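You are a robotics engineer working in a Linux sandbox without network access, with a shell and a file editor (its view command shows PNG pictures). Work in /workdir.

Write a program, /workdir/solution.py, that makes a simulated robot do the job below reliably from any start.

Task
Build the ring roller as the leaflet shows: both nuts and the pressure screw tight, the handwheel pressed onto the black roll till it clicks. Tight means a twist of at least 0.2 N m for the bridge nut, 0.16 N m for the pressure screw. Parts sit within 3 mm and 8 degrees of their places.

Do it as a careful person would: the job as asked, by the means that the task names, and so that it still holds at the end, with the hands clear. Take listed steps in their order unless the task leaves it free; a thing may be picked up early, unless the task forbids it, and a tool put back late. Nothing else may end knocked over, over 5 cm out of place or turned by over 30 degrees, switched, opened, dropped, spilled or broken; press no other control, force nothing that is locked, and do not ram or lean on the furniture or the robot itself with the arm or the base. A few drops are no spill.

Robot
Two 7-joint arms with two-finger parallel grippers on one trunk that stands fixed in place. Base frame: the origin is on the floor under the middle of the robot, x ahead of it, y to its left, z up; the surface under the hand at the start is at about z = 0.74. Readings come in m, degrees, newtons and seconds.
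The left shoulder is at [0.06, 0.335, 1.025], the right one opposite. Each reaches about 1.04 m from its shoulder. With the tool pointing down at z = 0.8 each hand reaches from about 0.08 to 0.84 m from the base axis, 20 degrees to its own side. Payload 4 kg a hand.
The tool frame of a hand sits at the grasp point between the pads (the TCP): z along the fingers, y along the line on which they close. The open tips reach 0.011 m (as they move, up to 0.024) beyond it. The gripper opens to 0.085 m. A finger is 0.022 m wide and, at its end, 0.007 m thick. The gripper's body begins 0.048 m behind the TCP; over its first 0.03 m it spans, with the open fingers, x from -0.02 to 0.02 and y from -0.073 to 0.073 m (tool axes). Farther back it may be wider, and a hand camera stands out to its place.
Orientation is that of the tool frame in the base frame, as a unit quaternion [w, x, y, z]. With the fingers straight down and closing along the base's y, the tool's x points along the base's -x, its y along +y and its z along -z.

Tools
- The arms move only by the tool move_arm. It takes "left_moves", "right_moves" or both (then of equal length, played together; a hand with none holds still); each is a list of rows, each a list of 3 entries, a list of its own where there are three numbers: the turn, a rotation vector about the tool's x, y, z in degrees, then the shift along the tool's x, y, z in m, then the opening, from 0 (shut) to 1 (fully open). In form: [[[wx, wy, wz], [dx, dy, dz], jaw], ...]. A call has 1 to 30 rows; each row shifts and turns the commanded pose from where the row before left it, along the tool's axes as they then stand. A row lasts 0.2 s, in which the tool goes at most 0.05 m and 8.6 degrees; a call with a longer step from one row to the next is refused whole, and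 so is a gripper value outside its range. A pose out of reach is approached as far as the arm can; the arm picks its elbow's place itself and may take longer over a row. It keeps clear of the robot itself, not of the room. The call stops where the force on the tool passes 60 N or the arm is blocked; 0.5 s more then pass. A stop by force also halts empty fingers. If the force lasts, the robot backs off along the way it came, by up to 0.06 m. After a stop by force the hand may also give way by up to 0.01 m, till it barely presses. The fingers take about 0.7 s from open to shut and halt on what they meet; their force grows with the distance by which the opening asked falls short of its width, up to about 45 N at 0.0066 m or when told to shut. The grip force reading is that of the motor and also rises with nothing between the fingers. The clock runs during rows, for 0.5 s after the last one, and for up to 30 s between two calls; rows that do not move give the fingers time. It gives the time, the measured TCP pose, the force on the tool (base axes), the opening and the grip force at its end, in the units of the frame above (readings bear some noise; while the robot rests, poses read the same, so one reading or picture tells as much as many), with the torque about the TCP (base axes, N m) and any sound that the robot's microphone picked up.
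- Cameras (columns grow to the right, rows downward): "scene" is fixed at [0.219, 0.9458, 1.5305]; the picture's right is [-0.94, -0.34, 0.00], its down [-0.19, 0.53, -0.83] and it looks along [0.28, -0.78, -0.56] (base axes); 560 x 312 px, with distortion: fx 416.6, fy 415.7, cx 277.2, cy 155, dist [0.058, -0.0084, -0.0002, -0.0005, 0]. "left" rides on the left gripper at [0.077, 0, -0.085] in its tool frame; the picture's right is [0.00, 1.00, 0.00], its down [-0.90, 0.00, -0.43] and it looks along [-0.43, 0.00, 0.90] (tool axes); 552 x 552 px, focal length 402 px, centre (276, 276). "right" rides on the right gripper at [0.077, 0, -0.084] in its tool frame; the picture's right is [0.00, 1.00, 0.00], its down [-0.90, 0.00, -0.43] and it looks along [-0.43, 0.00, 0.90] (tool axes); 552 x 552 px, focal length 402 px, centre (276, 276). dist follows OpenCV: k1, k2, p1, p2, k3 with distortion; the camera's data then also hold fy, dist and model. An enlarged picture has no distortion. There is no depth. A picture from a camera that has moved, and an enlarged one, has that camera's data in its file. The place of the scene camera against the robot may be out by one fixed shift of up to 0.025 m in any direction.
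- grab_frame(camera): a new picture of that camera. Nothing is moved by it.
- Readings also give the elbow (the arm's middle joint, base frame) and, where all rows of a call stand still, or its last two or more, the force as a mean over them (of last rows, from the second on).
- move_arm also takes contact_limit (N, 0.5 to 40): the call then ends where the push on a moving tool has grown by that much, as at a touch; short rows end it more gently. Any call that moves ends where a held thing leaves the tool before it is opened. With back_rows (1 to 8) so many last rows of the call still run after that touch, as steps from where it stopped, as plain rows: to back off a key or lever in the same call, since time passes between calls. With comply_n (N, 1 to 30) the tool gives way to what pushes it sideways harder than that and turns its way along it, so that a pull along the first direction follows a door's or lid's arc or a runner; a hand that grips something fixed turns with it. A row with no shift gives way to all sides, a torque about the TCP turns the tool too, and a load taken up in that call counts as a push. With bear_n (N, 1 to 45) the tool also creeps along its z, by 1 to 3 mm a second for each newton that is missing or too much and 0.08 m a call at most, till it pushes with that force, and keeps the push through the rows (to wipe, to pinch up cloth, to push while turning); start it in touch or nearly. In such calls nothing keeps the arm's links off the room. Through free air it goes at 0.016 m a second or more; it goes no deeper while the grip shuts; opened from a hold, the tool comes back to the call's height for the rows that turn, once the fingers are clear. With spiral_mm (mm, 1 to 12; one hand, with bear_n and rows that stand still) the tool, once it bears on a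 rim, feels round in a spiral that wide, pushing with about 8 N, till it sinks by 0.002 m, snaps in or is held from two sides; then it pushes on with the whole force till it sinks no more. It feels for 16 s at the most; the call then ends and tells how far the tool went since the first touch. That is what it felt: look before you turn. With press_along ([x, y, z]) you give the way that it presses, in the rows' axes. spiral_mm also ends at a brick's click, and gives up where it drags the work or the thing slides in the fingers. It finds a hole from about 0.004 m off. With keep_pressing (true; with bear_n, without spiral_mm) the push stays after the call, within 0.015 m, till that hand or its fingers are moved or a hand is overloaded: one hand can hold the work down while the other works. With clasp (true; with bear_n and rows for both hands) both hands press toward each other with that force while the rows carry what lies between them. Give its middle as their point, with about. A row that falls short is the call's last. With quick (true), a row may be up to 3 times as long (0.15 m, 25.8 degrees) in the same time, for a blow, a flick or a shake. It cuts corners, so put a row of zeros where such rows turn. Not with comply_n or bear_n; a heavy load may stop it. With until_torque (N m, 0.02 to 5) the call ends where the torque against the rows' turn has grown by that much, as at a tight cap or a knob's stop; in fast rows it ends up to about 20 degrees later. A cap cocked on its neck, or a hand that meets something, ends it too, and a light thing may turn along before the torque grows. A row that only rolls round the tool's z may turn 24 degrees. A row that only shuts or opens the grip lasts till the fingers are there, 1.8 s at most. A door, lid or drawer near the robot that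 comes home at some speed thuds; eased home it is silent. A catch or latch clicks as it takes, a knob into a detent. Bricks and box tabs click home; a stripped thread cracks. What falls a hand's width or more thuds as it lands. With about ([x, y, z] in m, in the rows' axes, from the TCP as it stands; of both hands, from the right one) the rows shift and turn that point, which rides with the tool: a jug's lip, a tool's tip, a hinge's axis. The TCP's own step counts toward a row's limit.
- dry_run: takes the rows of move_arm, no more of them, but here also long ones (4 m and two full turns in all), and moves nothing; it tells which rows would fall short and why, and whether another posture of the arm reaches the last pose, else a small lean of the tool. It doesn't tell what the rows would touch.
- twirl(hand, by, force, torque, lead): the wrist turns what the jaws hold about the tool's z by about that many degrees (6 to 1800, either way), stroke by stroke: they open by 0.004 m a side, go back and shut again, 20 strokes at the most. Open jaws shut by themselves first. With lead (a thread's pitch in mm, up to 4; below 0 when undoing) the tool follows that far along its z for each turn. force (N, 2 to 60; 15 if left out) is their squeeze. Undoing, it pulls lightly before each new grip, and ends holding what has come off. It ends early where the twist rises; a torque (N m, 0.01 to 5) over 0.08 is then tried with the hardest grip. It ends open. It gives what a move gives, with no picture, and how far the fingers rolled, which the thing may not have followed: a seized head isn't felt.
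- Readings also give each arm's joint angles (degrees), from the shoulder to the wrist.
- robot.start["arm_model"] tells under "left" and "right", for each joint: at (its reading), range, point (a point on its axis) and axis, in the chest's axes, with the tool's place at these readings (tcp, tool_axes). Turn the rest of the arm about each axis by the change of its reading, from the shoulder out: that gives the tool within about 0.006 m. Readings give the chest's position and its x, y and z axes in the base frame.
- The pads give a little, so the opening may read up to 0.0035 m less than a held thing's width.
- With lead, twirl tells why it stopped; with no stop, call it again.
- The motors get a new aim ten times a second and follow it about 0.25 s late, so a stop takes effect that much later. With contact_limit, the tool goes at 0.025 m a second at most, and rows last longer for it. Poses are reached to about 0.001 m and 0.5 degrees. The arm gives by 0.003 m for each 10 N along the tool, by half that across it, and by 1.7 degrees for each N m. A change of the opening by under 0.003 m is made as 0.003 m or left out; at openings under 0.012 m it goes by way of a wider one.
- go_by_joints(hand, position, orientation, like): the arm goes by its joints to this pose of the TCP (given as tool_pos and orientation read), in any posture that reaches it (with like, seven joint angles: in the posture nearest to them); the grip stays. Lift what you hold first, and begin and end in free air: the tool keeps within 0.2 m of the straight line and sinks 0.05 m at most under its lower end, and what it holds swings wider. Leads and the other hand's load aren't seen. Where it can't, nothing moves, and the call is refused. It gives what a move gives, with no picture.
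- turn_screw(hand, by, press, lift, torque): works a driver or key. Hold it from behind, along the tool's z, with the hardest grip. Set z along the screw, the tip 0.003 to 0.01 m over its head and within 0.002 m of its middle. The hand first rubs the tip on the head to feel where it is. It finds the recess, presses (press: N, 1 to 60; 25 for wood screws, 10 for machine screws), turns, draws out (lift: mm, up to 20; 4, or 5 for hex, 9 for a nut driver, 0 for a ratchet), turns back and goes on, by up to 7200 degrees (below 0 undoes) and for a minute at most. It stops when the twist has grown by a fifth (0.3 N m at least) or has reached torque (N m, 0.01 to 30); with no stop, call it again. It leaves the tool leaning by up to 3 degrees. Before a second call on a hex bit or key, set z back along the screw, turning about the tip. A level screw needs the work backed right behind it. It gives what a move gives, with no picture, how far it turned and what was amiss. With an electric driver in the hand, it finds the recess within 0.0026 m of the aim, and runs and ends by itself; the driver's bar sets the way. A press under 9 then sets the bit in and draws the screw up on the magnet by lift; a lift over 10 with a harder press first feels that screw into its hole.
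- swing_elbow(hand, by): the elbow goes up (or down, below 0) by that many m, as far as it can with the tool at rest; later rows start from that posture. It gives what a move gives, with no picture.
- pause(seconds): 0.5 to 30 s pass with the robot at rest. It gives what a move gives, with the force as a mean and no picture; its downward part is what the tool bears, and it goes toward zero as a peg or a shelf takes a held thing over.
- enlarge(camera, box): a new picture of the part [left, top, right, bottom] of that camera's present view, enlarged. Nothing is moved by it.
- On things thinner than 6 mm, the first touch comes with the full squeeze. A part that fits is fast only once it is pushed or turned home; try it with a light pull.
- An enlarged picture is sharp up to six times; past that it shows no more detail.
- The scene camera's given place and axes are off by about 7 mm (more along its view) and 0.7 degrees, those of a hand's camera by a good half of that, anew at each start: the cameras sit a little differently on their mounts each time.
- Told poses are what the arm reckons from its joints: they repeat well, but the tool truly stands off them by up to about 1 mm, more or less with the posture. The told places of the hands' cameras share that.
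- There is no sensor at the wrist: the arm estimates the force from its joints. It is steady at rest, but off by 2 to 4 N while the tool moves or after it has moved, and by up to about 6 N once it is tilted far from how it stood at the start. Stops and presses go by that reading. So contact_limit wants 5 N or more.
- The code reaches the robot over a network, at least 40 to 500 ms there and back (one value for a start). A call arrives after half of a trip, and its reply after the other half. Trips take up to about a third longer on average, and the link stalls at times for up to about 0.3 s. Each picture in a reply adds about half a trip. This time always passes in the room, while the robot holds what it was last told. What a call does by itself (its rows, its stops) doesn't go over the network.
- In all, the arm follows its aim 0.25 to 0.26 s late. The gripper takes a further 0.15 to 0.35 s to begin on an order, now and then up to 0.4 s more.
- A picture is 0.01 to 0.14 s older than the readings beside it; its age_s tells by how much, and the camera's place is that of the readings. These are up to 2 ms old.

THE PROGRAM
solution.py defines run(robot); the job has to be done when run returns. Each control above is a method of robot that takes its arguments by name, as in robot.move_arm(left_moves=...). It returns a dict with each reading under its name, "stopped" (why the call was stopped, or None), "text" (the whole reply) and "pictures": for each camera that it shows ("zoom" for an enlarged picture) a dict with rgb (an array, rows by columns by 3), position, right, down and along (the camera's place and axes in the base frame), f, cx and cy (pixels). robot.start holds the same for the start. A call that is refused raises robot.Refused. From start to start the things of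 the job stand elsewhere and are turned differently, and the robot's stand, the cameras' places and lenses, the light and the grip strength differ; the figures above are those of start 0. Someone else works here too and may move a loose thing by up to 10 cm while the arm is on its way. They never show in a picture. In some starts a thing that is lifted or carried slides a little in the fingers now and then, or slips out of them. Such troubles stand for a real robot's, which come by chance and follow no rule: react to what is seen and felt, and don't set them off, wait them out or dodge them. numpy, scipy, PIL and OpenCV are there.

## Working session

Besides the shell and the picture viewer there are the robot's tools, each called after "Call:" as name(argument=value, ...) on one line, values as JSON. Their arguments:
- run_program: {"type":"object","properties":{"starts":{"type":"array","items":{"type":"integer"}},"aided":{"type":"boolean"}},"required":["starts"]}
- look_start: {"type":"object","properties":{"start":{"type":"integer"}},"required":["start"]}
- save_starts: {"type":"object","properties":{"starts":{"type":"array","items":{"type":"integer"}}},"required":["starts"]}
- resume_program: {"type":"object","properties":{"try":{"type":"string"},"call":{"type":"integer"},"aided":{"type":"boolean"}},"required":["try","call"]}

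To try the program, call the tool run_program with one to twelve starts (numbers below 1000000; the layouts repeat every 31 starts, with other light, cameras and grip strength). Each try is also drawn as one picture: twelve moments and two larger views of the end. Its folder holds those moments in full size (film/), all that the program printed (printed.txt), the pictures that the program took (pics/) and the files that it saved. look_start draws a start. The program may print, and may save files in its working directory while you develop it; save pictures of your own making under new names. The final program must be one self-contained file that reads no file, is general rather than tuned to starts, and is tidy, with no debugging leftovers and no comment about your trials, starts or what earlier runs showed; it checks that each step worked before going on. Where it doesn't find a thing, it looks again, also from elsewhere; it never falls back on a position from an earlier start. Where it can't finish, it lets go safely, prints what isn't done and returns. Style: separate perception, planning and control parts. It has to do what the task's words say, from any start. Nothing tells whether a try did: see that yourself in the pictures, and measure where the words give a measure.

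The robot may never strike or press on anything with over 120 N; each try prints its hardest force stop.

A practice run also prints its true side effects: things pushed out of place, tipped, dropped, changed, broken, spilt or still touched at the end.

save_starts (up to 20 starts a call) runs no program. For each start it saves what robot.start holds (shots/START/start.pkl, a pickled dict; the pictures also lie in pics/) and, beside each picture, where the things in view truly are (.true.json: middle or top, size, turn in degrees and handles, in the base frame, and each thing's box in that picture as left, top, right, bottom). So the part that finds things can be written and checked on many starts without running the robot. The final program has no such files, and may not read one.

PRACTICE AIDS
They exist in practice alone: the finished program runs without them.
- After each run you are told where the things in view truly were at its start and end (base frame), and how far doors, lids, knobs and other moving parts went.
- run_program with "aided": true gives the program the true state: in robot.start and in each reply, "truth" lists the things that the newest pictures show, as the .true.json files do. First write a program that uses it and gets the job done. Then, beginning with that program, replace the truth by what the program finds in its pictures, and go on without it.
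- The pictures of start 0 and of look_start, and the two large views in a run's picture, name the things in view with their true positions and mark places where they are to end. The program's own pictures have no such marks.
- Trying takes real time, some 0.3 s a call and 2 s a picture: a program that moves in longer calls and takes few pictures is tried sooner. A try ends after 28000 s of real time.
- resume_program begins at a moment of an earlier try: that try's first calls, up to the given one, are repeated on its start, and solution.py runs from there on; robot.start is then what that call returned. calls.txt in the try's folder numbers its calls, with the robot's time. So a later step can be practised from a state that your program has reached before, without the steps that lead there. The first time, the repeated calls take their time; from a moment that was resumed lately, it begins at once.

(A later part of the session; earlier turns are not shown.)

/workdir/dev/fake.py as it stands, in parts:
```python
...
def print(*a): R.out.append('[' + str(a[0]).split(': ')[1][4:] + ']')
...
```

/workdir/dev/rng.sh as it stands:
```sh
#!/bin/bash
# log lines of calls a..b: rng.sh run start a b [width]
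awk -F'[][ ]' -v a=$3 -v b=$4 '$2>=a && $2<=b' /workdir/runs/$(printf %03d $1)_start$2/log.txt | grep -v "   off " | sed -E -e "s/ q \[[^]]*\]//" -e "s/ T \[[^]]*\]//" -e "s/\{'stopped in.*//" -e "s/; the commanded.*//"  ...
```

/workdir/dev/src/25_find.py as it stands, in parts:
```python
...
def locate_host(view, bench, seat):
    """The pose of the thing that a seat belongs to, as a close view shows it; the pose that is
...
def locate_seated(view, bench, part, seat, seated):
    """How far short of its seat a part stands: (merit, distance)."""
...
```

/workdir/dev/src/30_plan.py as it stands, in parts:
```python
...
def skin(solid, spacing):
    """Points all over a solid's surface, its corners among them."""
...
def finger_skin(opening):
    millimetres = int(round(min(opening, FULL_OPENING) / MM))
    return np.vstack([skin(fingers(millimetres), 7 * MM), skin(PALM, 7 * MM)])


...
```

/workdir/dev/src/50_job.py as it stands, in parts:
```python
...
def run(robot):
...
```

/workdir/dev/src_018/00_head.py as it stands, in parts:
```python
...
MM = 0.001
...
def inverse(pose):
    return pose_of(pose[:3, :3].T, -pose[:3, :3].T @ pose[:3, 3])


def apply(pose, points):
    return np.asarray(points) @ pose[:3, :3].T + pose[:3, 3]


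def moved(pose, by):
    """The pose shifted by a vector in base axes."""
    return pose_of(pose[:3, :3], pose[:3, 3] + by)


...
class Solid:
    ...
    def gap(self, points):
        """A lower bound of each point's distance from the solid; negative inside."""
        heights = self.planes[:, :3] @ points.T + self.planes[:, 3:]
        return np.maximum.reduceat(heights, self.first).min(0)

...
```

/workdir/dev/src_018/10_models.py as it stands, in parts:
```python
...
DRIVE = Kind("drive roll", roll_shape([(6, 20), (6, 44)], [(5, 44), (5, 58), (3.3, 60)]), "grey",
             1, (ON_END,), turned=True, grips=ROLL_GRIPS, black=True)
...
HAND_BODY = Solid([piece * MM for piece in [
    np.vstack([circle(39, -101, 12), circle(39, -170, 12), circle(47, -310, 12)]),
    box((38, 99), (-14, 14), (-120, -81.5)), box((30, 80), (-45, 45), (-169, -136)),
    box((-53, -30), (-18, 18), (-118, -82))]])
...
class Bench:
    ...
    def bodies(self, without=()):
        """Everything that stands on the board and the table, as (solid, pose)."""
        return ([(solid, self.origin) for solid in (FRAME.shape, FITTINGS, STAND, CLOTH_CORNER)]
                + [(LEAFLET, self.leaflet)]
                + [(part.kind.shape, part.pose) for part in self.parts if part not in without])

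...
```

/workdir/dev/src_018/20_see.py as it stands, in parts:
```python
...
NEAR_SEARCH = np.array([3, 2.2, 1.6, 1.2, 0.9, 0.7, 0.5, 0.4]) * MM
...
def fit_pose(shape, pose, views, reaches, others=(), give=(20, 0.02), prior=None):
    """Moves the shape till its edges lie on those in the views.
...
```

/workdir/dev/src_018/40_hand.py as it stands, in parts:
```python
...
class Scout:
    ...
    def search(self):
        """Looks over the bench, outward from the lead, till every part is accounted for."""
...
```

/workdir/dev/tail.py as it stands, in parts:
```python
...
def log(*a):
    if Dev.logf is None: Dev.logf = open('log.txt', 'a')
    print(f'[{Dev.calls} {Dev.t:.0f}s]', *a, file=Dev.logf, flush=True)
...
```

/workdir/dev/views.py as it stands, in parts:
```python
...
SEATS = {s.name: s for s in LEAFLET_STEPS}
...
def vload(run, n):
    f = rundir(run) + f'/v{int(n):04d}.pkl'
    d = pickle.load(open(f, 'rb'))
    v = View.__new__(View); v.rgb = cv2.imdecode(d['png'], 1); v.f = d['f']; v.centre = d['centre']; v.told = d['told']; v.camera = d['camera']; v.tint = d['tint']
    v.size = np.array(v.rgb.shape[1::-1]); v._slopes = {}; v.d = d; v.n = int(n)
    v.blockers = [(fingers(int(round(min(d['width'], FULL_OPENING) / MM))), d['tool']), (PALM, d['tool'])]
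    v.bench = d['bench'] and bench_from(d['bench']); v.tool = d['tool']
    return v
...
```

View /workdir/dev/m1.png

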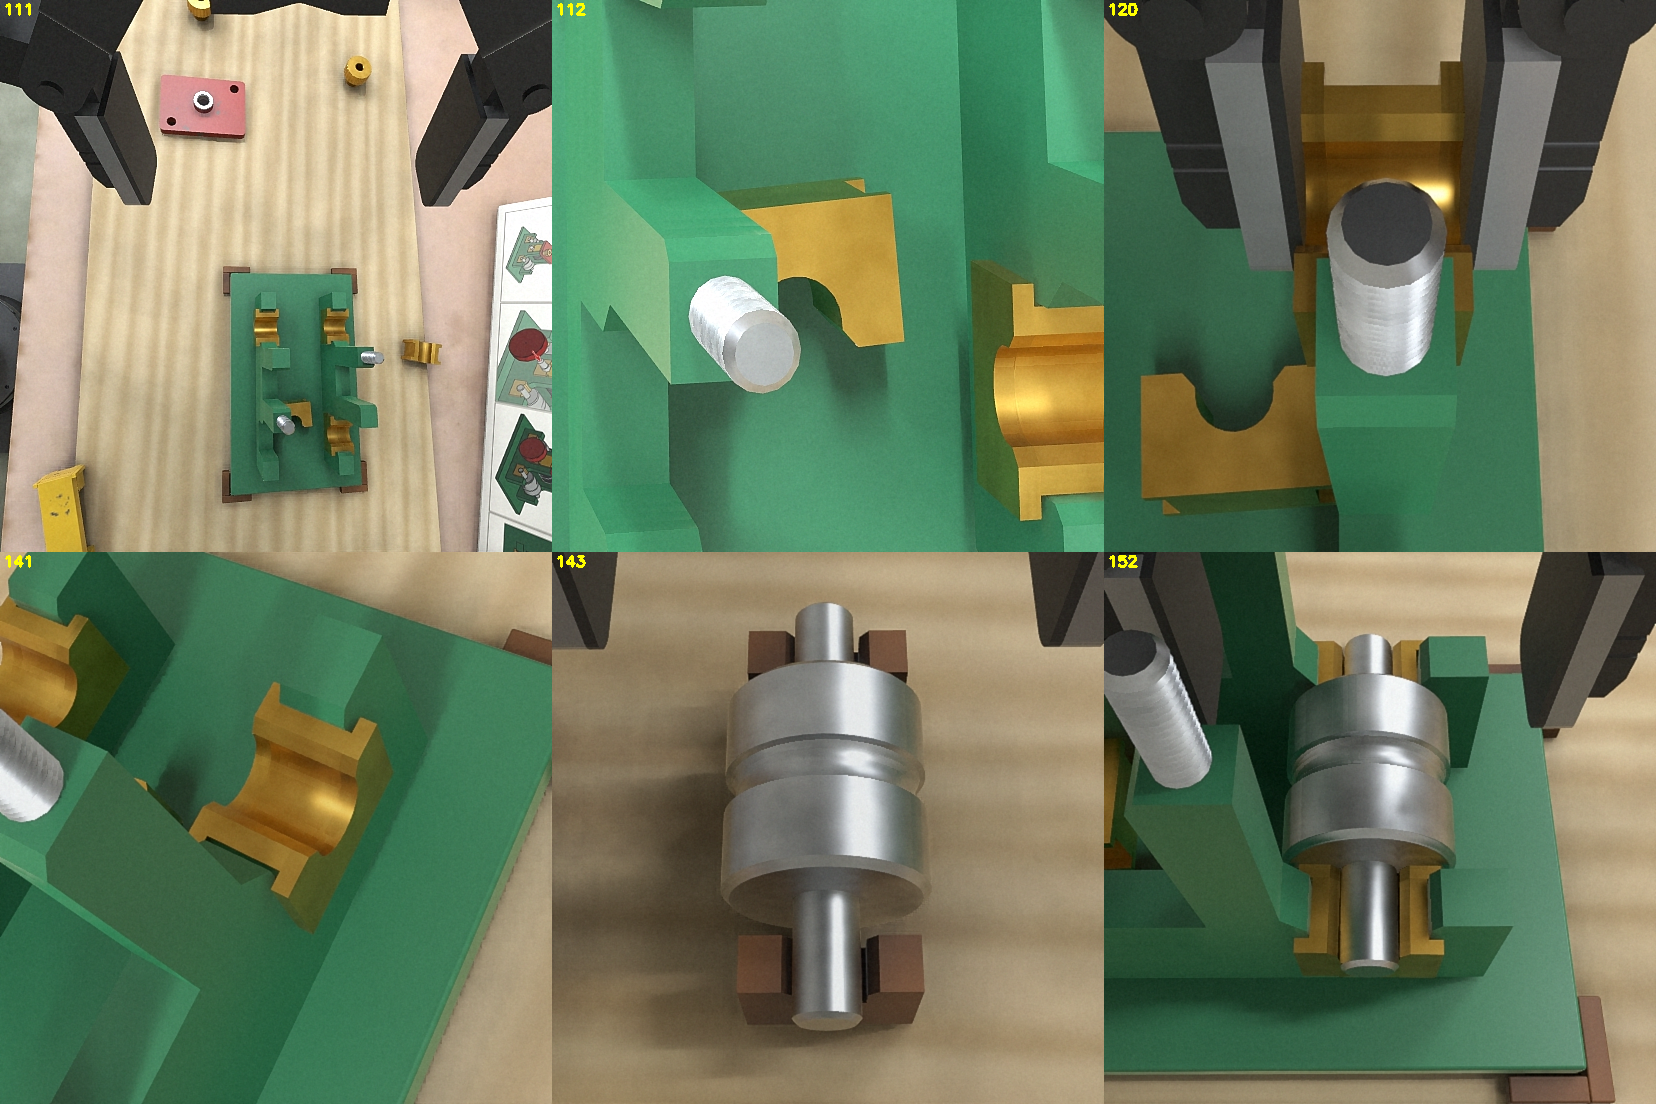

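```bash
cd /workdir && cat > dev/t28.py <<'EOF'
import glob,re,sys
for f in sorted(glob.glob('/workdir/runs/0*_start*/log.txt')):
    L=open(f).read().split('\n'); run=f.split('/')[-2]
    if int(run[:3])<int(sys.argv[1]): continue
    leg=''
    for i,l in enumerate(L):
        if ' LEG ' in l: leg=l
        if 'slipped out' in l:
            mv=next(x for x in L[i::-1] if 'move_arm' in x)
            p=re.search(r'p (\[[^]]*\])',mv).group(1); row=re.search(r'row (\d+)',mv); n=re.search(r'move_arm . (\d+)',mv).group(1)
            kind=re.search(r'the (.*) slipped',l).group(1)
            nxt=next((x for x in L[i:] if 'recognise' in x and kind in x.split('|')[0] and float(x.split()[4])>.35),'')
            print(run,kind,re.search(r'from (\[[^]]*\])',leg).group(1),'row',row and row.group(1),'/',n,'z',p.split()[-1],'->',' '.join(re.sub(r'x\[.*','',nxt).split()[4:]))
EOF
python3 dev/t28.py 10 | sed -E 's/ +/ /g'; cat dev/src/20_see.py
```

```text
015_start2 yoke [-150.65 -104.39 -1.88] row 2 / 2 z 0.8128] -> 0.76 yoke [-153.6 -103.56 -1.39] z[ 0.07 -0.03 1. ]
015_start2 yoke [-120.53 -125.89 -5.74] row 1 / 11 z 0.8261] -> 0.80 yoke [-119.2 -124.85 -5.97] z[0. 0. 1.]
015_start2 {self.load.kind.name} [ 16.23 -24.83 107.7 ] row 8 / 10 z 0.8543] -> 
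015_start2 bridge nut [ 16.23 -24.83 107.7 ] row 8 / 10 z 0.8543] -> 
016_start0 bearing block [-247.58 155.6 -0.48] row 2 / 2 z 0.7948] -> 0.82 bearing block [-241.77 168.81 -0.49] z[-0.62 0.79 -0. ]
016_start0 bridge plate [-323.75 -168.45 0.01] row None / 10 z 0.8085] -> 0.89 bridge plate [-110.37 9.54 19.06] z[ 0.08 -0.01 -1. ]
016_start2 yoke [-153.6 -105.66 -0.01] row 4 / 19 z 0.8471] -> 0.76 yoke [-151.31 -110.94 0.01] z[0. 0. 1.]
017_start16 bearing block [-297.05 -0.19 0. ] row 5 / 18 z 0.8355] -> 0.78 bearing block [-294.07 -0.85 0. ] z[-0. 0. 1.]
017_start18 bearing block [-199.96 -4.56 0. ] row 2 / 2 z 0.806] -> 0.82 bearing block [-200.6 -4.66 0. ] z[0. 0. 1.]
017_start18 bearing block [-376.51 -144.89 0. ] row 4 / 16 z 0.8338] -> 0.74 bearing block [-375.54 -144.68 0. ] z[0. 0. 1.]
017_start24 bearing block [-294.61 125.66 0. ] row 5 / 10 z 0.8237] -> 0.74 bearing block [-285.98 111.35 0. ] z[-0. 0. 1.]
017_start27 bearing block [-150. -10.62 0. ] row 13 / 22 z 0.9079] -> 0.70 bearing block [-171.2 -44.83 0. ] z[-0. 0. 1.]
018_start34 bearing block [-120. -140.62 9.5 ] row 2 / 2 z 0.8015] -> 0.84 bearing block [-117.29 -141.86 9.5 ] z[-0.03 1. -0. ]
018_start45 bearing block [-256.32 -40.39 0. ] row 4 / 12 z 0.8374] -> 0.67 bearing block [-255.77 -39.37 0. ] z[-0. 0. 1.]
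018_start48 bridge nut [-337.82 172.32 -10. ] row 9 / 15 z 0.8979] -> 0.60 bridge nut [-160.16 167.12 3.19] z[ 0.27 -0.96 0. ]
018_start59 yoke [ 107.91 -168.01 0. ] row 4 / 10 z 0.8613] -> 0.58 yoke [ 96.27 -170.4 12.94] z[-0.82 -0.55 0.17]
018_start59 bridge nut [-393.77 -134.18 0. ] row 11 / 15 z 0.9026] -> 0.74 bridge nut [-101.83 -49.34 7.11] z[-0.9 -0.07 0.43]
019_start38 bridge nut [-346.59 -22.21 0.95] row 5 / 13 z 0.8602] -> 0.72 bridge nut [-331.96 -16.11 0. ] z[0. 0. 1.]
019_start43 bearing block [-216.64 0.51 0. ] row 1 / 30 z 0.8065] -> 0.82 bearing block [-220.21 2.41 0. ] z[0. 0. 1.]
019_start43 bearing block [-220.21 2.41 0. ] row 10 / 29 z 0.8437] -> 0.79 bearing block [-185.73 -0.97 0. ] z[0. 0. 1.]
019_start43 bearing block [-398.44 -181.33 0. ] row 15 / 20 z 0.9162] -> 0.36 bearing block [ 24.63 -19.93 61.2 ] z[-0.07 0.97 0.24]
019_start56 pressure screw [ 308.98 -161.28 4.34] row 2 / 2 z 0.8063] -> 
019_start73 bearing block [-259.01 -169.73 0. ] row 6 / 14 z 0.8427] -> 0.80 bearing block [-242.91 -144.4 0. ] z[-0. -0. 1.]
019_start73 bridge nut [-386.69 71.65 0. ] row 5 / 14 z 0.8497] -> 0.74 bridge nut [-400.28 87.2 13.2 ] z[-0.72 0.69 0. ]
019_start73 pressure screw [393.83 -18.04 7.81] row 9 / 12 z 0.836] -> 0.56 pressure screw [289.16 -6.85 4.33] z[ 0.79 -0.55 0.26]
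019_start73 pressure screw [289.16 -6.85 4.33] row 2 / 2 z 0.8102] -> 0.55 pressure screw [291.48 -4.14 4.33] z[ 0.79 -0.56 0.26]

# ======================================================================================
# Perception
# ======================================================================================

WIDE_SEARCH = np.array([12, 9, 6, 4, 3, 2, 1.4, 1, 0.7, 0.5]) * MM
NEAR_SEARCH = np.array([3, 2.2, 1.6, 1.2, 0.9, 0.7, 0.5, 0.4]) * MM
CERTAIN, SURE, FAIR, LIKELY = 0.72, 0.6, 0.45, 0.35
GREY_SHARE = 0.78  # of a steel part's silhouette; the rest of it mirrors the wood


class View:
    """A picture with its camera's pose (x right, y down, z along the view)."""

    def __init__(self, picture):
        self.rgb = np.ascontiguousarray(picture["rgb"])
        self.f, self.centre = picture["f"], np.array([picture["cx"], picture["cy"]]) - 0.5
        axes = np.array([picture["right"], picture["down"], picture["along"]], float).T
        self.told = pose_of(Rotation.from_matrix(axes).as_matrix(), picture["position"])
        self.camera = self.told
        self.size = np.array(self.rgb.shape[1::-1])
        self.blockers = []
        self.tint = np.zeros(2)
        self._slopes = {}

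    @property
    def eye(self):
        return self.camera[:3, 3]

    def pixels(self, local):
        return self.f * local[..., :2] / np.maximum(local[..., 2:], 1e-3) + self.centre

    def project(self, points):
        return self.pixels(apply(inverse(self.camera), points))

    def shows(self, pixels, margin=3):
        return ((pixels > margin) & (pixels < self.size - 1 - margin)).all(-1)

    def ray(self, pixels):
        flat = (np.asarray(pixels, float) - self.centre) / self.f
        return np.concatenate([flat, np.ones_like(flat[..., :1])], -1) @ self.camera[:3, :3].T

    def at_height(self, pixels, z):
        ray = self.ray(pixels)
        return self.eye + ray * (z - self.eye[2]) / np.minimum(ray[..., 2:], -1e-3)

    def scale(self, point):
        """Pixels to the metre at a point."""
        return self.f / max(apply(inverse(self.camera), point)[2], 0.02)

    def slopes(self, blur):
        """The picture's colour gradients in x and y, in units of a just clear edge."""
        if blur not in self._slopes:
            tones = np.log(cv2.GaussianBlur(self.rgb.astype(np.float32), (0, 0), blur) + 12)
            tones += 1.0 * (tones - tones.mean(2, keepdims=True))
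            slopes = [cv2.Sobel(tones, cv2.CV_32F, dx, 1 - dx, scale=blur / 8) for dx in (1, 0)]
            grain = float(np.median(np.linalg.norm(slopes[0][::3, ::3], axis=2)))
            self._slopes[blur] = [slope / (0.02 + 2 * grain) for slope in slopes]
        return self._slopes[blur]

    def silhouette(self, solid, pose, step=1, corner=(0, 0), size=None):
        """The solid's mask, in the picture shrunk by step, or in a window of that."""
        mask = np.zeros(tuple(self.size // step if size is None else size)[::-1], np.uint8)
        local = apply(inverse(self.camera) @ pose, np.vstack(solid.pieces))
        if local[:, 2].max() > 0.01:
            corners = np.clip((self.pixels(local) + 0.5) / step - 0.5 - corner, -3e4, 3e4)
            for piece in np.split((corners * 8).astype(np.int32), solid.cuts):
                cv2.fillConvexPoly(mask, cv2.convexHull(piece), 1, shift=3)
        return mask > 0

    def covered(self, bodies=(), margin=3):
        """The mask of what the blockers and further bodies cover."""
        mask = np.zeros(self.size[::-1], bool)
        for solid, pose in list(self.blockers) + list(bodies):
            mask |= self.silhouette(solid, pose)
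        return cv2.dilate(mask.astype(np.uint8), np.ones((2 * margin + 1,) * 2)) > 0

    def ground(self, origin):
        """For each pixel, the x and y that it shows at the level of the origin, in its axes."""
        pixels = np.dstack(np.meshgrid(*(np.arange(count) for count in self.size)))
        return apply(inverse(origin), self.at_height(pixels, origin[2, 3]))[..., :2]

    def edges(self, shape, pose, others=()):
        """The shape's edge points that this view shows, their pixels and their normals."""
        points, along = shape.outline(apply(inverse(pose), self.eye))
        world = apply(pose, points)
        pixels = self.project(world)
        run = self.project(apply(pose, points + 1e-4 * along)) - pixels
        keep = self.shows(pixels) & (np.linalg.norm(run, axis=1) > 2e-5 * self.scale(pose[:3, 3]))
        for solid, place in list(self.blockers) + list(others):
            back = inverse(place)
            seen, eye = apply(back, world[keep]), apply(back, self.eye)
            if len(seen) and near_sight(solid, seen, eye):
                keep[keep] = ~solid.hides(seen, eye)
        return points[keep], pixels[keep], unit(run[keep]) @ np.array([[0, 1.0], [-1, 0]])

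    def match(self, pixels, normals, reach):
        """For each edge point, the offset along its normal to the likeliest edge in the
        picture, and how clear that edge is (0 to 1)."""
        if not len(pixels):
            return np.zeros(0), np.zeros(0)
        blur = 1.0 if reach < 7 else 2.0 if reach < 20 else 4.0
        step = 0.6 * blur
        offsets = step * np.arange(-int(reach / step) - 1, int(reach / step) + 2)
        spots = (pixels[:, None] + offsets[None, :, None] * normals[:, None]).astype(np.float32)
        gx, gy = (cv2.remap(s, spots, None, cv2.INTER_LINEAR) for s in self.slopes(blur))
        nx, ny = normals[:, 0, None, None], normals[:, 1, None, None]
        across = np.linalg.norm(gx * nx + gy * ny, axis=2)
        aslant = np.linalg.norm(gy * nx - gx * ny, axis=2)
        before, middle, after = across[:, :-2], across[:, 1:-1], across[:, 2:]
        power = np.maximum(middle - 1.5 * aslant[:, 1:-1], 0) ** 2
        clear = power / (power + 1) * ((middle >= before) & (middle > after))
        fine = offsets[1:-1] + step * np.clip(
            0.5 * (before - after) / np.minimum(before - 2 * middle + after, -1e-6), -0.5, 0.5)
        best = np.argmax(clear * (1 + 0.1 * np.log1p(power)) * np.exp(-(fine / reach) ** 2), 1)
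        rows = np.arange(len(pixels))
        return fine[rows, best], clear[rows, best]


def near_sight(solid, points, eye):
    """Whether the solid's bounding ball comes near the sight lines to the points."""
    lines = points - eye
    share = np.clip(lines @ (solid.middle - eye) / np.sum(lines ** 2, 1), 0, 1)
    return np.linalg.norm(eye + share[:, None] * lines - solid.middle, axis=1).min() < solid.radius


def fit_pose(shape, pose, views, reaches, others=(), give=(20, 0.02), prior=None):
    """Moves the shape till its edges lie on those in the views.

    reaches are the search widths of the rounds. give is how far, in degrees and metres (one
    figure each, or one for each base axis), the pose is expected to be from the prior.
    Gives the pose and the share of its edges that were found.
    """
    prior = pose if prior is None else prior
    stiffness = 1 / np.r_[np.radians(give[0]) * np.ones(3), give[1] * np.ones(3)] ** 2
    for reach in reaches:
        pivot = apply(pose, shape.middle)
        rows, misses, weights, widths = [], [], [], []
        for view in views:
            points, pixels, normals = view.edges(shape, pose, others)
            scale = view.scale(pivot)
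            width = max(reach * scale, 1.8)
            offsets, clear = view.match(pixels, normals, width)
            world = apply(pose, points)
            local = apply(inverse(view.camera), world)
            slope = np.c_[normals, -np.sum(normals * local[:, :2], 1) / local[:, 2]]
            slope = (slope * view.f / local[:, 2:]) @ view.camera[:3, :3].T / scale
            rows.append(np.c_[np.cross(world - pivot, slope), slope])
            misses.append(offsets / scale)
            weights.append(clear)
            widths.append(np.full(len(clear), width / scale))
        rows, misses, weights, widths = (np.concatenate(a) for a in (rows, misses, weights, widths))
        off = np.r_[vector_of(pose @ inverse(prior)), pivot - apply(prior, shape.middle)]
        step = np.zeros(6)
        for spread in (0.7, 0.45, 0.3):
            trust = weights / (1 + ((misses - rows @ step) / (spread * widths)) ** 2) ** 2
            trust = trust / (1.5 * widths) ** 2
            step = np.linalg.solve((rows.T * trust) @ rows + np.diag(stiffness),
                                   (rows.T * trust) @ misses - stiffness * off)
        pose = shift(*(pivot + step[3:])) @ pose_of(rotation_of(step[:3]), (0, 0, 0)) \
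            @ shift(*-pivot) @ pose
    return pose, edge_score(shape, pose, views, others)


def edge_score(shape, pose, views, others=(), reach=0.5 * MM):
    """The share of the shape's edges that lie on edges in the views."""
    scores = []
    for view in views:
        _, pixels, normals = view.edges(shape, pose, others)
        width = max(reach * view.scale(apply(pose, shape.middle)), 1.5)
        offsets, clear = view.match(pixels, normals, width)
        scores.append(clear * np.exp(-(offsets / width) ** 2))
    scores = np.concatenate(scores)
    return float(scores.sum() / max(len(scores), 25))
```

```bash
cd /workdir && dev/rng.sh 19 35 221 238 190 | grep -v move_arm | cut -c1-175; echo; dev/rng.sh 19 38 88 97 170; echo; dev/rng.sh 19 56 141 148 170
```

```text
[221 607s] locate_host v221 0.80 frame d [-0.31 0.28 0.84] [-0.04 -0.04 0.08] (0.3s)
[221 607s] locate_seated v221 bridge nut 0.67 short 1.2 (0.2s)
[221 607s] CHECKPOINT back nut calls 221 real 1485
[221 607s] fill back nut True (630.3s)
[221 607s] LEG bridge nut left cost 2.2 w 27 from [-352.88 97.21 0. ] z[ 0. -0. 1.] x[0.01 1. 0. ] to front nut tilts 10 10
[223 614s] locate v223 0.74 bridge nut moved [0.27 2.94 1.31] 9.6d | truth bridge nut d[-0.41 1.99 1.28] tilt 10/0 (0.2s)
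[223 614s] PRINT front nut: the bridge nut lies differently
[223 614s] LEG bridge nut left cost 2.0 w 27 from [-355.81 97.52 1.31] z[ 0.17 -0.01 0.99] x[0.01 1. 0.01] to front nut tilts 0 10
[225 617s] locate v225 0.78 bridge nut moved [-0.1 -3.35 -1.31] 9.6d | truth bridge nut d[-0.4 0.47 0.12] tilt 0/0 (0.1s)
[225 617s] PRINT front nut: the bridge nut lies differently
[225 617s] LEG bridge nut left cost 2.2 w 27 from [-352.46 97.37 0. ] z[ 0. -0. 1.] x[0.01 1. 0. ] to front nut tilts 10 10
[227 620s] recognise v227 0.74 bridge nut [-355.2 97.83 1.07] z[ 0.13 -0.02 0.99] x[0.02 1. 0.02] | truth bridge nut d[-0.23 1.74 1.08] tilt 8/0 (0.2s)
[227 620s] locate v227 0.74 bridge nut moved [0.42 2.74 1.07] 7.8d | truth bridge nut d[-0.23 1.74 1.08] tilt 8/0 (0.3s)
[227 620s] PRINT front nut: the bridge nut lies differently
[227 620s] LEG bridge nut left cost 2.0 w 27 from [-355.2 97.83 1.07] z[ 0.13 -0.02 0.99] x[0.01 1. 0.02] to front nut tilts 3 10
[229 623s] locate v229 0.78 bridge nut moved [-0.42 -2.96 -1.07] 7.8d | truth bridge nut d[-0.4 0.25 0.12] tilt 0/0 (0.1s)
[229 623s] PRINT front nut: the bridge nut lies differently
[229 623s] LEG bridge nut left cost 2.2 w 27 from [-352.24 97.37 0. ] z[ 0. -0. 1.] x[ 0. 1. -0.] to front nut tilts 10 10
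[231 626s] recognise v231 0.74 bridge nut [-355.21 97.65 1.09] z[ 0.14 -0.01 0.99] x[0.01 1. 0.01] | truth bridge nut d[-0.25 1.69 1.1 ] tilt 8/0 (0.1s)
[231 626s] locate v231 0.74 bridge nut moved [0.24 2.97 1.09] 8.0d | truth bridge nut d[-0.25 1.69 1.1 ] tilt 8/0 (0.2s)
[231 626s] PRINT front nut: the bridge nut lies differently
[231 626s] LEG bridge nut left cost 2.0 w 27 from [-355.21 97.65 1.09] z[ 0.14 -0.01 0.99] x[0.01 1. 0.01] to front nut tilts 2 10
[233 628s] locate v233 0.76 bridge nut moved [-0.2 -3.08 -1.09] 8.0d | truth bridge nut d[-0.36 0.13 0.12] tilt 0/0 (0.1s)
[233 628s] PRINT front nut: the bridge nut lies differently
[233 628s] LEG bridge nut left cost 2.2 w 27 from [-352.13 97.41 0. ] z[0. 0. 1.] x[ 0.01 1. -0. ] to front nut tilts 10 10
[235 631s] recognise v235 0.70 bridge nut [-352.87 97.4 0. ] z[-0. -0. 1.] x[0.02 1. 0. ] | truth bridge nut d[-0.38 0.87 0.12] tilt 0/0 (0.7s)
[235 631s] locate v235 0.69 bridge nut moved [-0.19 0.52 0. ] 0.0d | truth bridge nut d[-0.55 0.66 0.12] tilt 0/0 (0.7s)

[88 180s] move_arm l 1 p [0.7339, 0.089, 0.7768] F [0.2, -0.6, 1.3] w 0.0 
[89 182s] move_arm l 1 p [0.7339, 0.089, 0.7768] F [0.3, -0.6, 1.2] w 0.026 
[90 182s] move_arm l 2 p [0.7147, 0.0734, 0.8436] F [-0.4, -0.3, 1.6] w 0.026 
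[91 184s] move_arm l 3 p [0.6734, 0.0547, 0.8945] F [-1.9, -1.1, 1.1] w 0.0851 
[93 184s] recognise v93 0.83 bearing block [-343.61 57.98 0. ] z[0. 0. 1.] x[-0.67 0.74 -0. ] | truth bearing block d[-0.76 -0.08 0.2 ] tilt 0/0 (0.5s)
[93 184s] PRINT front left block: the fingers did not shut on the bearing block as planned
[93 184s] LEG bearing block left cost 4.3 w 19 from [-343.61 57.98 0. ] z[0. 0. 1.] x[-0.67 0.74 -0. ] to front left block tilts 20 20
[94 187s] move_arm l 5 p [0.7238, 0.1753, 0.8422] F [-0.4, -2.0, 1.7] w 0.0504 
[95 187s] locate v95 0.90 bearing block moved [-0.44 -1.18 -0. ] 0.1d | truth bearing block d[-1.2 -1.26 0.2 ] tilt 0/0 (0.1s)
[96 190s] move_arm l 7 {'contact_limit': 9} p [0.7422, 0.1892, 0.7771] F [0.0, -1.5, 1.9] w 0.0263 
[97 192s] move_arm l 1 p [0.7423, 0.1891, 0.7775] F [-2.1, -0.7, 0.8] w 0.0188 

[141 310s] move_arm r 12 p [0.4573, -0.3974, 0.8504] F [-1.6, 1.2, 0.6] w 0.0503 
[142 310s] locate v142 0.90 bearing block moved [ 0.74 -0.11 -0. ] 0.0d | truth bearing block d[-0.59 -0.22 0.16] tilt 0/0 (0.1s)
[143 314s] move_arm r 8 {'contact_limit': 9} p [0.4586, -0.398, 0.7916] F [0.1, 0.3, 0.9] w 0.0355 stopped in row 8 (right hand): the force on the tool changed by as much
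[144 315s] move_arm r 2 p [0.4589, -0.3975, 0.8517] F [-0.9, 0.7, -0.6] w 0.0355 
[145 317s] move_arm r 3 p [0.4417, -0.3869, 0.9097] F [0.9, 1.6, 0.4] w 0.0851 
[146 317s] PRINT front middle block: the fingers did not shut on the bearing block as planned
[146 317s] LEG bearing block right cost 18.6 w 30 from [ 29.95 -108.93 0. ] z[-0. 0. 1.] x[ 0.23 -0.97 0. ] to [-150. -10.62 0. ] z[-0. -0. 1.] x[ 0. 1. -0.] tilts 10 10
[147 321s] move_arm r 13 p [0.4715, -0.3869, 0.8461] F [-0.1, 1.0, -0.2] w 0.0503 
[148 321s] locate v148 0.93 bearing block moved [-0.26 -0.09 0. ] 0.0d | truth bearing block d[-0.84 -0.31 0.16] tilt 0/0 (0.1s)
```

```bash
cd /workdir && dev/rng.sh 19 73 204 236 150 | cut -c1-150
```

```text
[204 530s] move_arm l 30 {'contact_limit': 7} p [0.5182, 0.4193, 0.8299] F [-2.2, 2.0, 0.2] w 0.0189 
[204 530s] insert short 1.5 (50.3s)
[205 532s] move_arm l 5 p [0.5184, 0.4187, 0.902] F [0.3, -0.3, 0.3] w 0.0359 
[206 532s] locate_host v206 0.87 frame d [-0.03 0.41 1. ] [ 0.17 0.04 -0.03] (0.2s)
[206 532s] locate_seated v206 bearing block 0.81 short -0.1 (0.8s)
[206 532s] CHECKPOINT front middle block calls 206 real 1054
[206 532s] fill front middle block True (225.5s)
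[206 532s] LEG drive roll left cost 1.0 w 38 from [354.9 60.09 25.02] z[-0. -1. 0.] x[-0. -0. -1.] to drive roll tilts 20 0
[207 539s] move_arm l 13 p [0.7943, 0.2247, 0.8543] F [0.6, -0.5, 0.7] w 0.054 
[208 539s] locate v208 0.77 drive roll moved [0.67 0. 0.03] 0.0d | truth drive roll d[0.4 0.31 1.34] tilt 90/90 (0.1s)
[209 544s] move_arm l 8 {'contact_limit': 9} p [0.8106, 0.2057, 0.7895] F [0.5, -0.8, -0.2] w 0.054 
[210 546s] move_arm l 1 p [0.8104, 0.2058, 0.7891] F [0.5, -0.8, -0.1] w 0.0377 
[211 548s] move_arm l 2 p [0.8102, 0.2048, 0.8129] F [-0.9, 0.9, -3.8] w 0.0377 
[212 552s] move_arm l 14 p [0.5421, 0.4391, 0.8889] F [-0.8, 0.2, -3.9] w 0.0377 
[213 552s] locate_in_hand v213 0.67 tool-d [-0.05 -0.15 0.39] [ 0. -0.22 -0.25] (1.3s)
[213 552s] locate_host v213 0.69 frame d [-0.48 0.2 1.03] [-0.02 0.1 -0.05] (0.3s)
[214 556s] move_arm l 1 p [0.5416, 0.4387, 0.881] F [-1.3, -0.7, -3.4] w 0.0377 
[215 562s] move_arm l 25 {'contact_limit': 7} p [0.5418, 0.4391, 0.8333] F [-0.3, -0.8, -2.5] w 0.0377 
[215 562s] insert short 0.4 (31.6s)
[216 564s] move_arm l 5 p [0.5413, 0.4391, 0.8955] F [0.5, -0.3, -1.1] w 0.0548 
[217 564s] locate_host v217 0.79 frame d [-0.47 0.2 0.71] [ 0.04 0.06 -0.04] (0.5s)
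[217 564s] locate_seated v217 drive roll 0.36 short 0.0 (0.9s)
[218 568s] move_arm l 5 p [0.4995, 0.3724, 0.9128] F [0.5, -0.1, -0.5] w 0.0851 
[219 568s] locate_host v219 0.71 frame d [-0.36 0.22 0.47] [-0.08 0.03 -0.01] (0.4s)
[219 568s] locate_seated v219 drive roll 0.58 short 2.9 (0.9s)
[220 573s] move_arm l 7 p [0.5041, 0.4134, 0.9294] F [0.4, 0.0, -0.3] w 0.0851 
[221 573s] locate_host v221 0.69 frame d [-0.42 -0.12 0.64] [ 0.02 0.17 -0.12] (0.4s)
[221 573s] locate_seated v221 drive roll 0.27 short 0.2 (0.9s)
[222 578s] move_arm l 12 p [0.5023, 0.3528, 0.8971] F [-1.2, -0.1, -0.7] w 0.0851 
[223 578s] locate_host v223 0.75 frame d [0.12 0.34 0.91] [-0.04 -0.01 0.05] (0.4s)
[223 578s] locate_seated v223 drive roll 0.29 short -0.0 (0.9s)
[223 578s] PRINT drive roll: the drive roll does not sit right
[223 578s] LEG drive roll left cost 0.2 w 38 from [-0.32 0.31 71.03] z[-0. -1. 0.] x[-0.34 -0. -0.94] to drive roll tilts 0 0
[224 583s] move_arm l 6 p [0.541, 0.4388, 0.9054] F [-1.3, 0.0, 0.2] w 0.0544 
[225 583s] recognise v225 0.68 drive roll [-0.11 1.52 68.96] z[ 0. -1. 0.] x[-0. -0. -1.] | truth drive roll d[0.11 0.39 2.25] tilt 90/90 (1.5s)
[225 583s] locate v225 0.68 drive roll moved [ 1.06 0.59 -2.13] 0.1d | truth drive roll d[0.1 0.38 2.19] tilt 90/90 (1.7s)
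[226 590s] move_arm l 8 {'contact_limit': 9} p [0.5418, 0.439, 0.8329] F [-0.4, -0.6, 0.9] w 0.0544 
[227 592s] move_arm l 1 p [0.5423, 0.4392, 0.8337] F [-0.6, -0.4, 0.6] w 0.0377 
[228 593s] move_arm l 2 p [0.5422, 0.4396, 0.858] F [-0.8, 0.2, -5.1] w 0.0377 
[229 596s] move_arm l 7 p [0.541, 0.4379, 0.8885] F [0.7, -0.2, -3.1] w 0.0377 
[230 596s] locate_in_hand v230 0.68 tool-d [-0.1 -0.08 -0.1 ] [ 0. 0.12 -0.09] (1.2s)
[230 596s] locate_host v230 0.66 frame d [-0.33 -0.08 0.88] [-0.04 0.08 -0.08] (0.4s)
[231 599s] move_arm l 1 p [0.5414, 0.438, 0.8802] F [-1.1, -0.2, -3.9] w 0.0377 
[232 605s] move_arm l 24 {'contact_limit': 7} p [0.5413, 0.4382, 0.8336] F [-1.4, 0.1, 0.7] w 0.0377 
[232 605s] insert short 1.3 (25.9s)
[233 608s] move_arm l 5 p [0.5407, 0.4382, 0.8948] F [-0.3, -0.9, -1.2] w 0.0548 
[234 608s] locate_host v234 0.78 frame d [-0.31 0.07 0.9 ] [ 0.03 0.04 -0.03] (0.4s)
[234 608s] locate_seated v234 drive roll 0.71 short 0.0 (0.8s)
[234 608s] CHECKPOINT drive roll calls 234 real 1222
[234 608s] fill drive roll True (167.5s)
[234 608s] LEG yoke left cost 28.6 w 79 from [ -3.27 -204.25 5. ] z[-0.21 -0.98 0. ] x[-0. -0. -1.] to [-314. 33.6 15. ] z[ 1. -0. 0.] x[ 0. 0. -1.] t
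[235 613s] move_arm l 7 p [0.3892, 0.3152, 0.825] F [1.3, 0.3, -0.1] w 0.0851 
[236 613s] recognise v236 0.68 yoke [ -2.59 -203.45 5. ] z[-0.22 -0.98 0. ] x[ 0. -0. -1.] | truth pressure yoke d[-0.37 0.58 0.29] tilt 90/90 (1.2s)
[236 613s] locate v236 0.68 yoke moved [ 1.05 -0.02 -0. ] 0.2d | truth pressure yoke d[-0.37 0.58 0.29] tilt 90/90 (1.3s)
```

```bash
cd /workdir && cat dev/lib.py | head -40; grep -E "^\[14[0-4] " runs/019_start56/log.txt | cut -c1-330; python3 dev/views.py 19:56 142 19:73 217 219 221 223 19:35 223
```

```text
import pickle,sys,time,json,glob
for f in sorted(glob.glob('/workdir/dev/src/*.py')): exec(compile(open(f).read(),f,'exec'))
from PIL import Image
np.set_printoptions(precision=4,suppress=True,linewidth=200)
_s=open('/workdir/dev/lib0.py').read(); exec(_s[_s.index('def load'):])
def rundir(run):
    a = str(run).split(':'); return glob.glob(f'/workdir/runs/{int(a[0]):03d}_start' + (a[1] if a[1:] else '*'))[0]
[140 305s] locate_host v140 0.85 frame d [-0.21 -0.24  0.79] [-0.11  0.    0.03] (0.3s)
[140 305s] locate_seated v140 bearing block 0.86 short 1.5 (0.8s)
[140 305s] CHECKPOINT back middle block calls 140 real 595
[140 305s] fill back middle block True (64.4s)
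[140 305s] LEG bearing block right cost 10.5 w 19 from [  30.35 -109.57    0.  ] z[0. 0. 1.] x[ 0.23 -0.97  0.  ] to front middle block tilts 0 0
[141 310s]     move_arm r 12  p [0.4573, -0.3974, 0.8504] F [-1.6, 1.2, 0.6] T [-0.37, -0.17, 0.14] w 0.0503 q [  4  28  19 112 -13  42  -4]  
[142 310s] locate v142 0.90 bearing block moved [ 0.74 -0.11 -0.  ] 0.0d | truth bearing block d[-0.59 -0.22  0.16] tilt 0/0 (0.1s)
[143 314s]     move_arm r 8 {'contact_limit': 9} p [0.4586, -0.398, 0.7916] F [0.1, 0.3, 0.9] T [-0.23, 0.0, -0.01] w 0.0355 q [  1  35  15 115 -16  32  -1] stopped in row 8 (right hand): the force on the tool changed by as much as was asked; the commanded pose now lies on the row's line, as far along as the tool got {'stopped i
[143 314s]         off [ 0.63 -0.04  9.9 ] 0.73d
[144 315s]     move_arm r 2  p [0.4589, -0.3975, 0.8517] F [-0.9, 0.7, -0.6] T [-0.12, -0.19, 0.16] w 0.0355 q [  4  29  18 111 -13  43  -4]  
[144 315s]         off [-0.35  0.5  -0.  ] 0.58d
```

View /workdir/dev/m1.png

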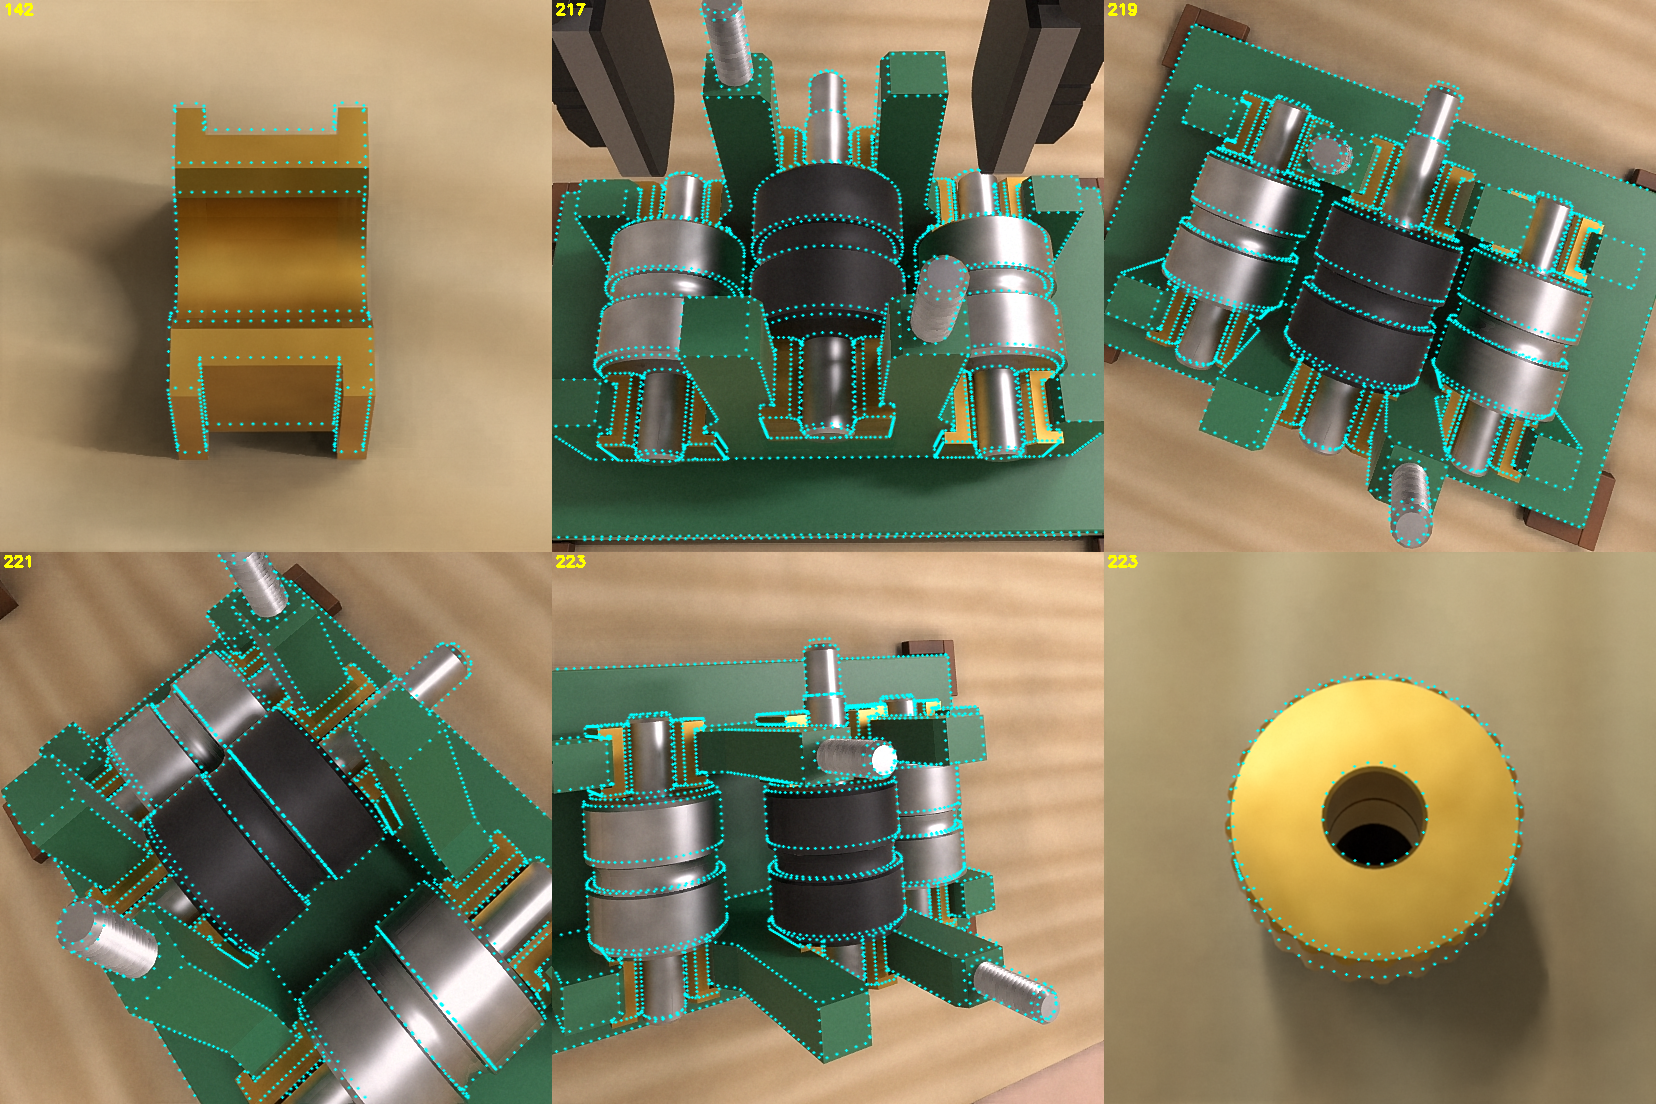

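```bash
cd /workdir && cat > dev/t29.py <<'EOF'
__name__='x'; exec(open('/workdir/dev/views.py').read())
for n in (217,219,221,223,234):
    v=vload('19:73',n); b=v.bench; seat=SEATS['drive roll']; p=[p for p in b.parts if p.kind is DRIVE][0]
    home=locate_host(v,b,seat)@inverse(b.origin)@p.pose
    others=b.bodies([p]); out=[]
    for short in (0,1.5,3,4.5):
        pose,score=fit_pose(p.kind.shape,moved(home,short*MM*Z),[v],NEAR_SEARCH[-4:],others,give=(0.7,0.4*MM)); out.append(round(score,2))
    pose,score=fit_pose(p.kind.shape,home,[v],NEAR_SEARCH,others,give=(0.7,(2*MM,2*MM,.3*MM)))
    print(n,out,round(score,2),b.origin[:3,:3].T@(pose-home)[:3,3]*1000, locate_seated(v,b,p,seat,home))
v=vload('19:56',142); b=v.bench
T=moved(v.tool,np.array([0.4586,-0.398,0.7916])-v.tool[:3,3]); L=inverse(b.origin)@T; print(L)
for name,pts in (('fingers',finger_skin(.0355)),('body',skin(HAND_BODY,4*MM))):
    for sh,po in b.bodies():
        g=sh.gap(apply(inverse(po)@T,pts))
        if g.min()<.03: print(name,(inverse(b.origin)@po)[:3,3],round(g.min()*1000,1),pts[g.argmin()]*1000)
print(apply(inverse(L),(.02,-.03,.126))*1000, apply(inverse(L),(.02,-.036,.104))*1000)
EOF
python3 dev/t29.py
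```

```text
217 [0.36, 0.3, 0.26, 0.17] 0.7 [ 0.2079  1.0857 -0.0156] (0.3632528310808895, 1.285396188432933e-05)
219 [0.32, 0.43, 0.58, 0.46] 0.66 [0.2761 0.9542 0.0383] (0.5754156767669122, 0.002914874465141381)
221 [0.27, 0.23, 0.19, 0.21] 0.73 [0.3362 1.0773 0.0099] (0.2666982047868999, 0.00015352724908146415)
223 [0.29, 0.23, 0.22, 0.22] 0.68 [0.1747 1.0116 0.0171] (0.2858947374463995, -1.0539264552966551e-05)
234 [0.71, 0.67, 0.35, 0.26] 0.72 [ 0.2212 -0.0234 -0.0225] (0.7135897365588729, 2.1797319615938641e-07)
[[-0.2321  0.9727  0.0045  0.032 ]
 [ 0.9727  0.2321  0.     -0.1148]
 [-0.001   0.0044 -1.      0.0414]
 [ 0.      0.      0.      1.    ]]
fingers [ 0.0303 -0.1096  0.    ] 6.2 [ -5.7353  13.6884 -44.9648]
body [0. 0. 0.] -2.0 [ 86.4412   9.8824 -81.5   ]
body [-0.0442 -0.03    0.026 ] 11.0 [  80.     -41.25  -137.375]
body [ 0.0303 -0.1096  0.    ] 10.1 [  21.4894  -18.0423 -101.    ]
body [ 0.0441 -0.03    0.026 ] 7.9 [ 66.027  14.    -81.5  ]
[ 85.188    8.3929 -84.6081] [ 79.3745   6.9044 -62.6084]
```

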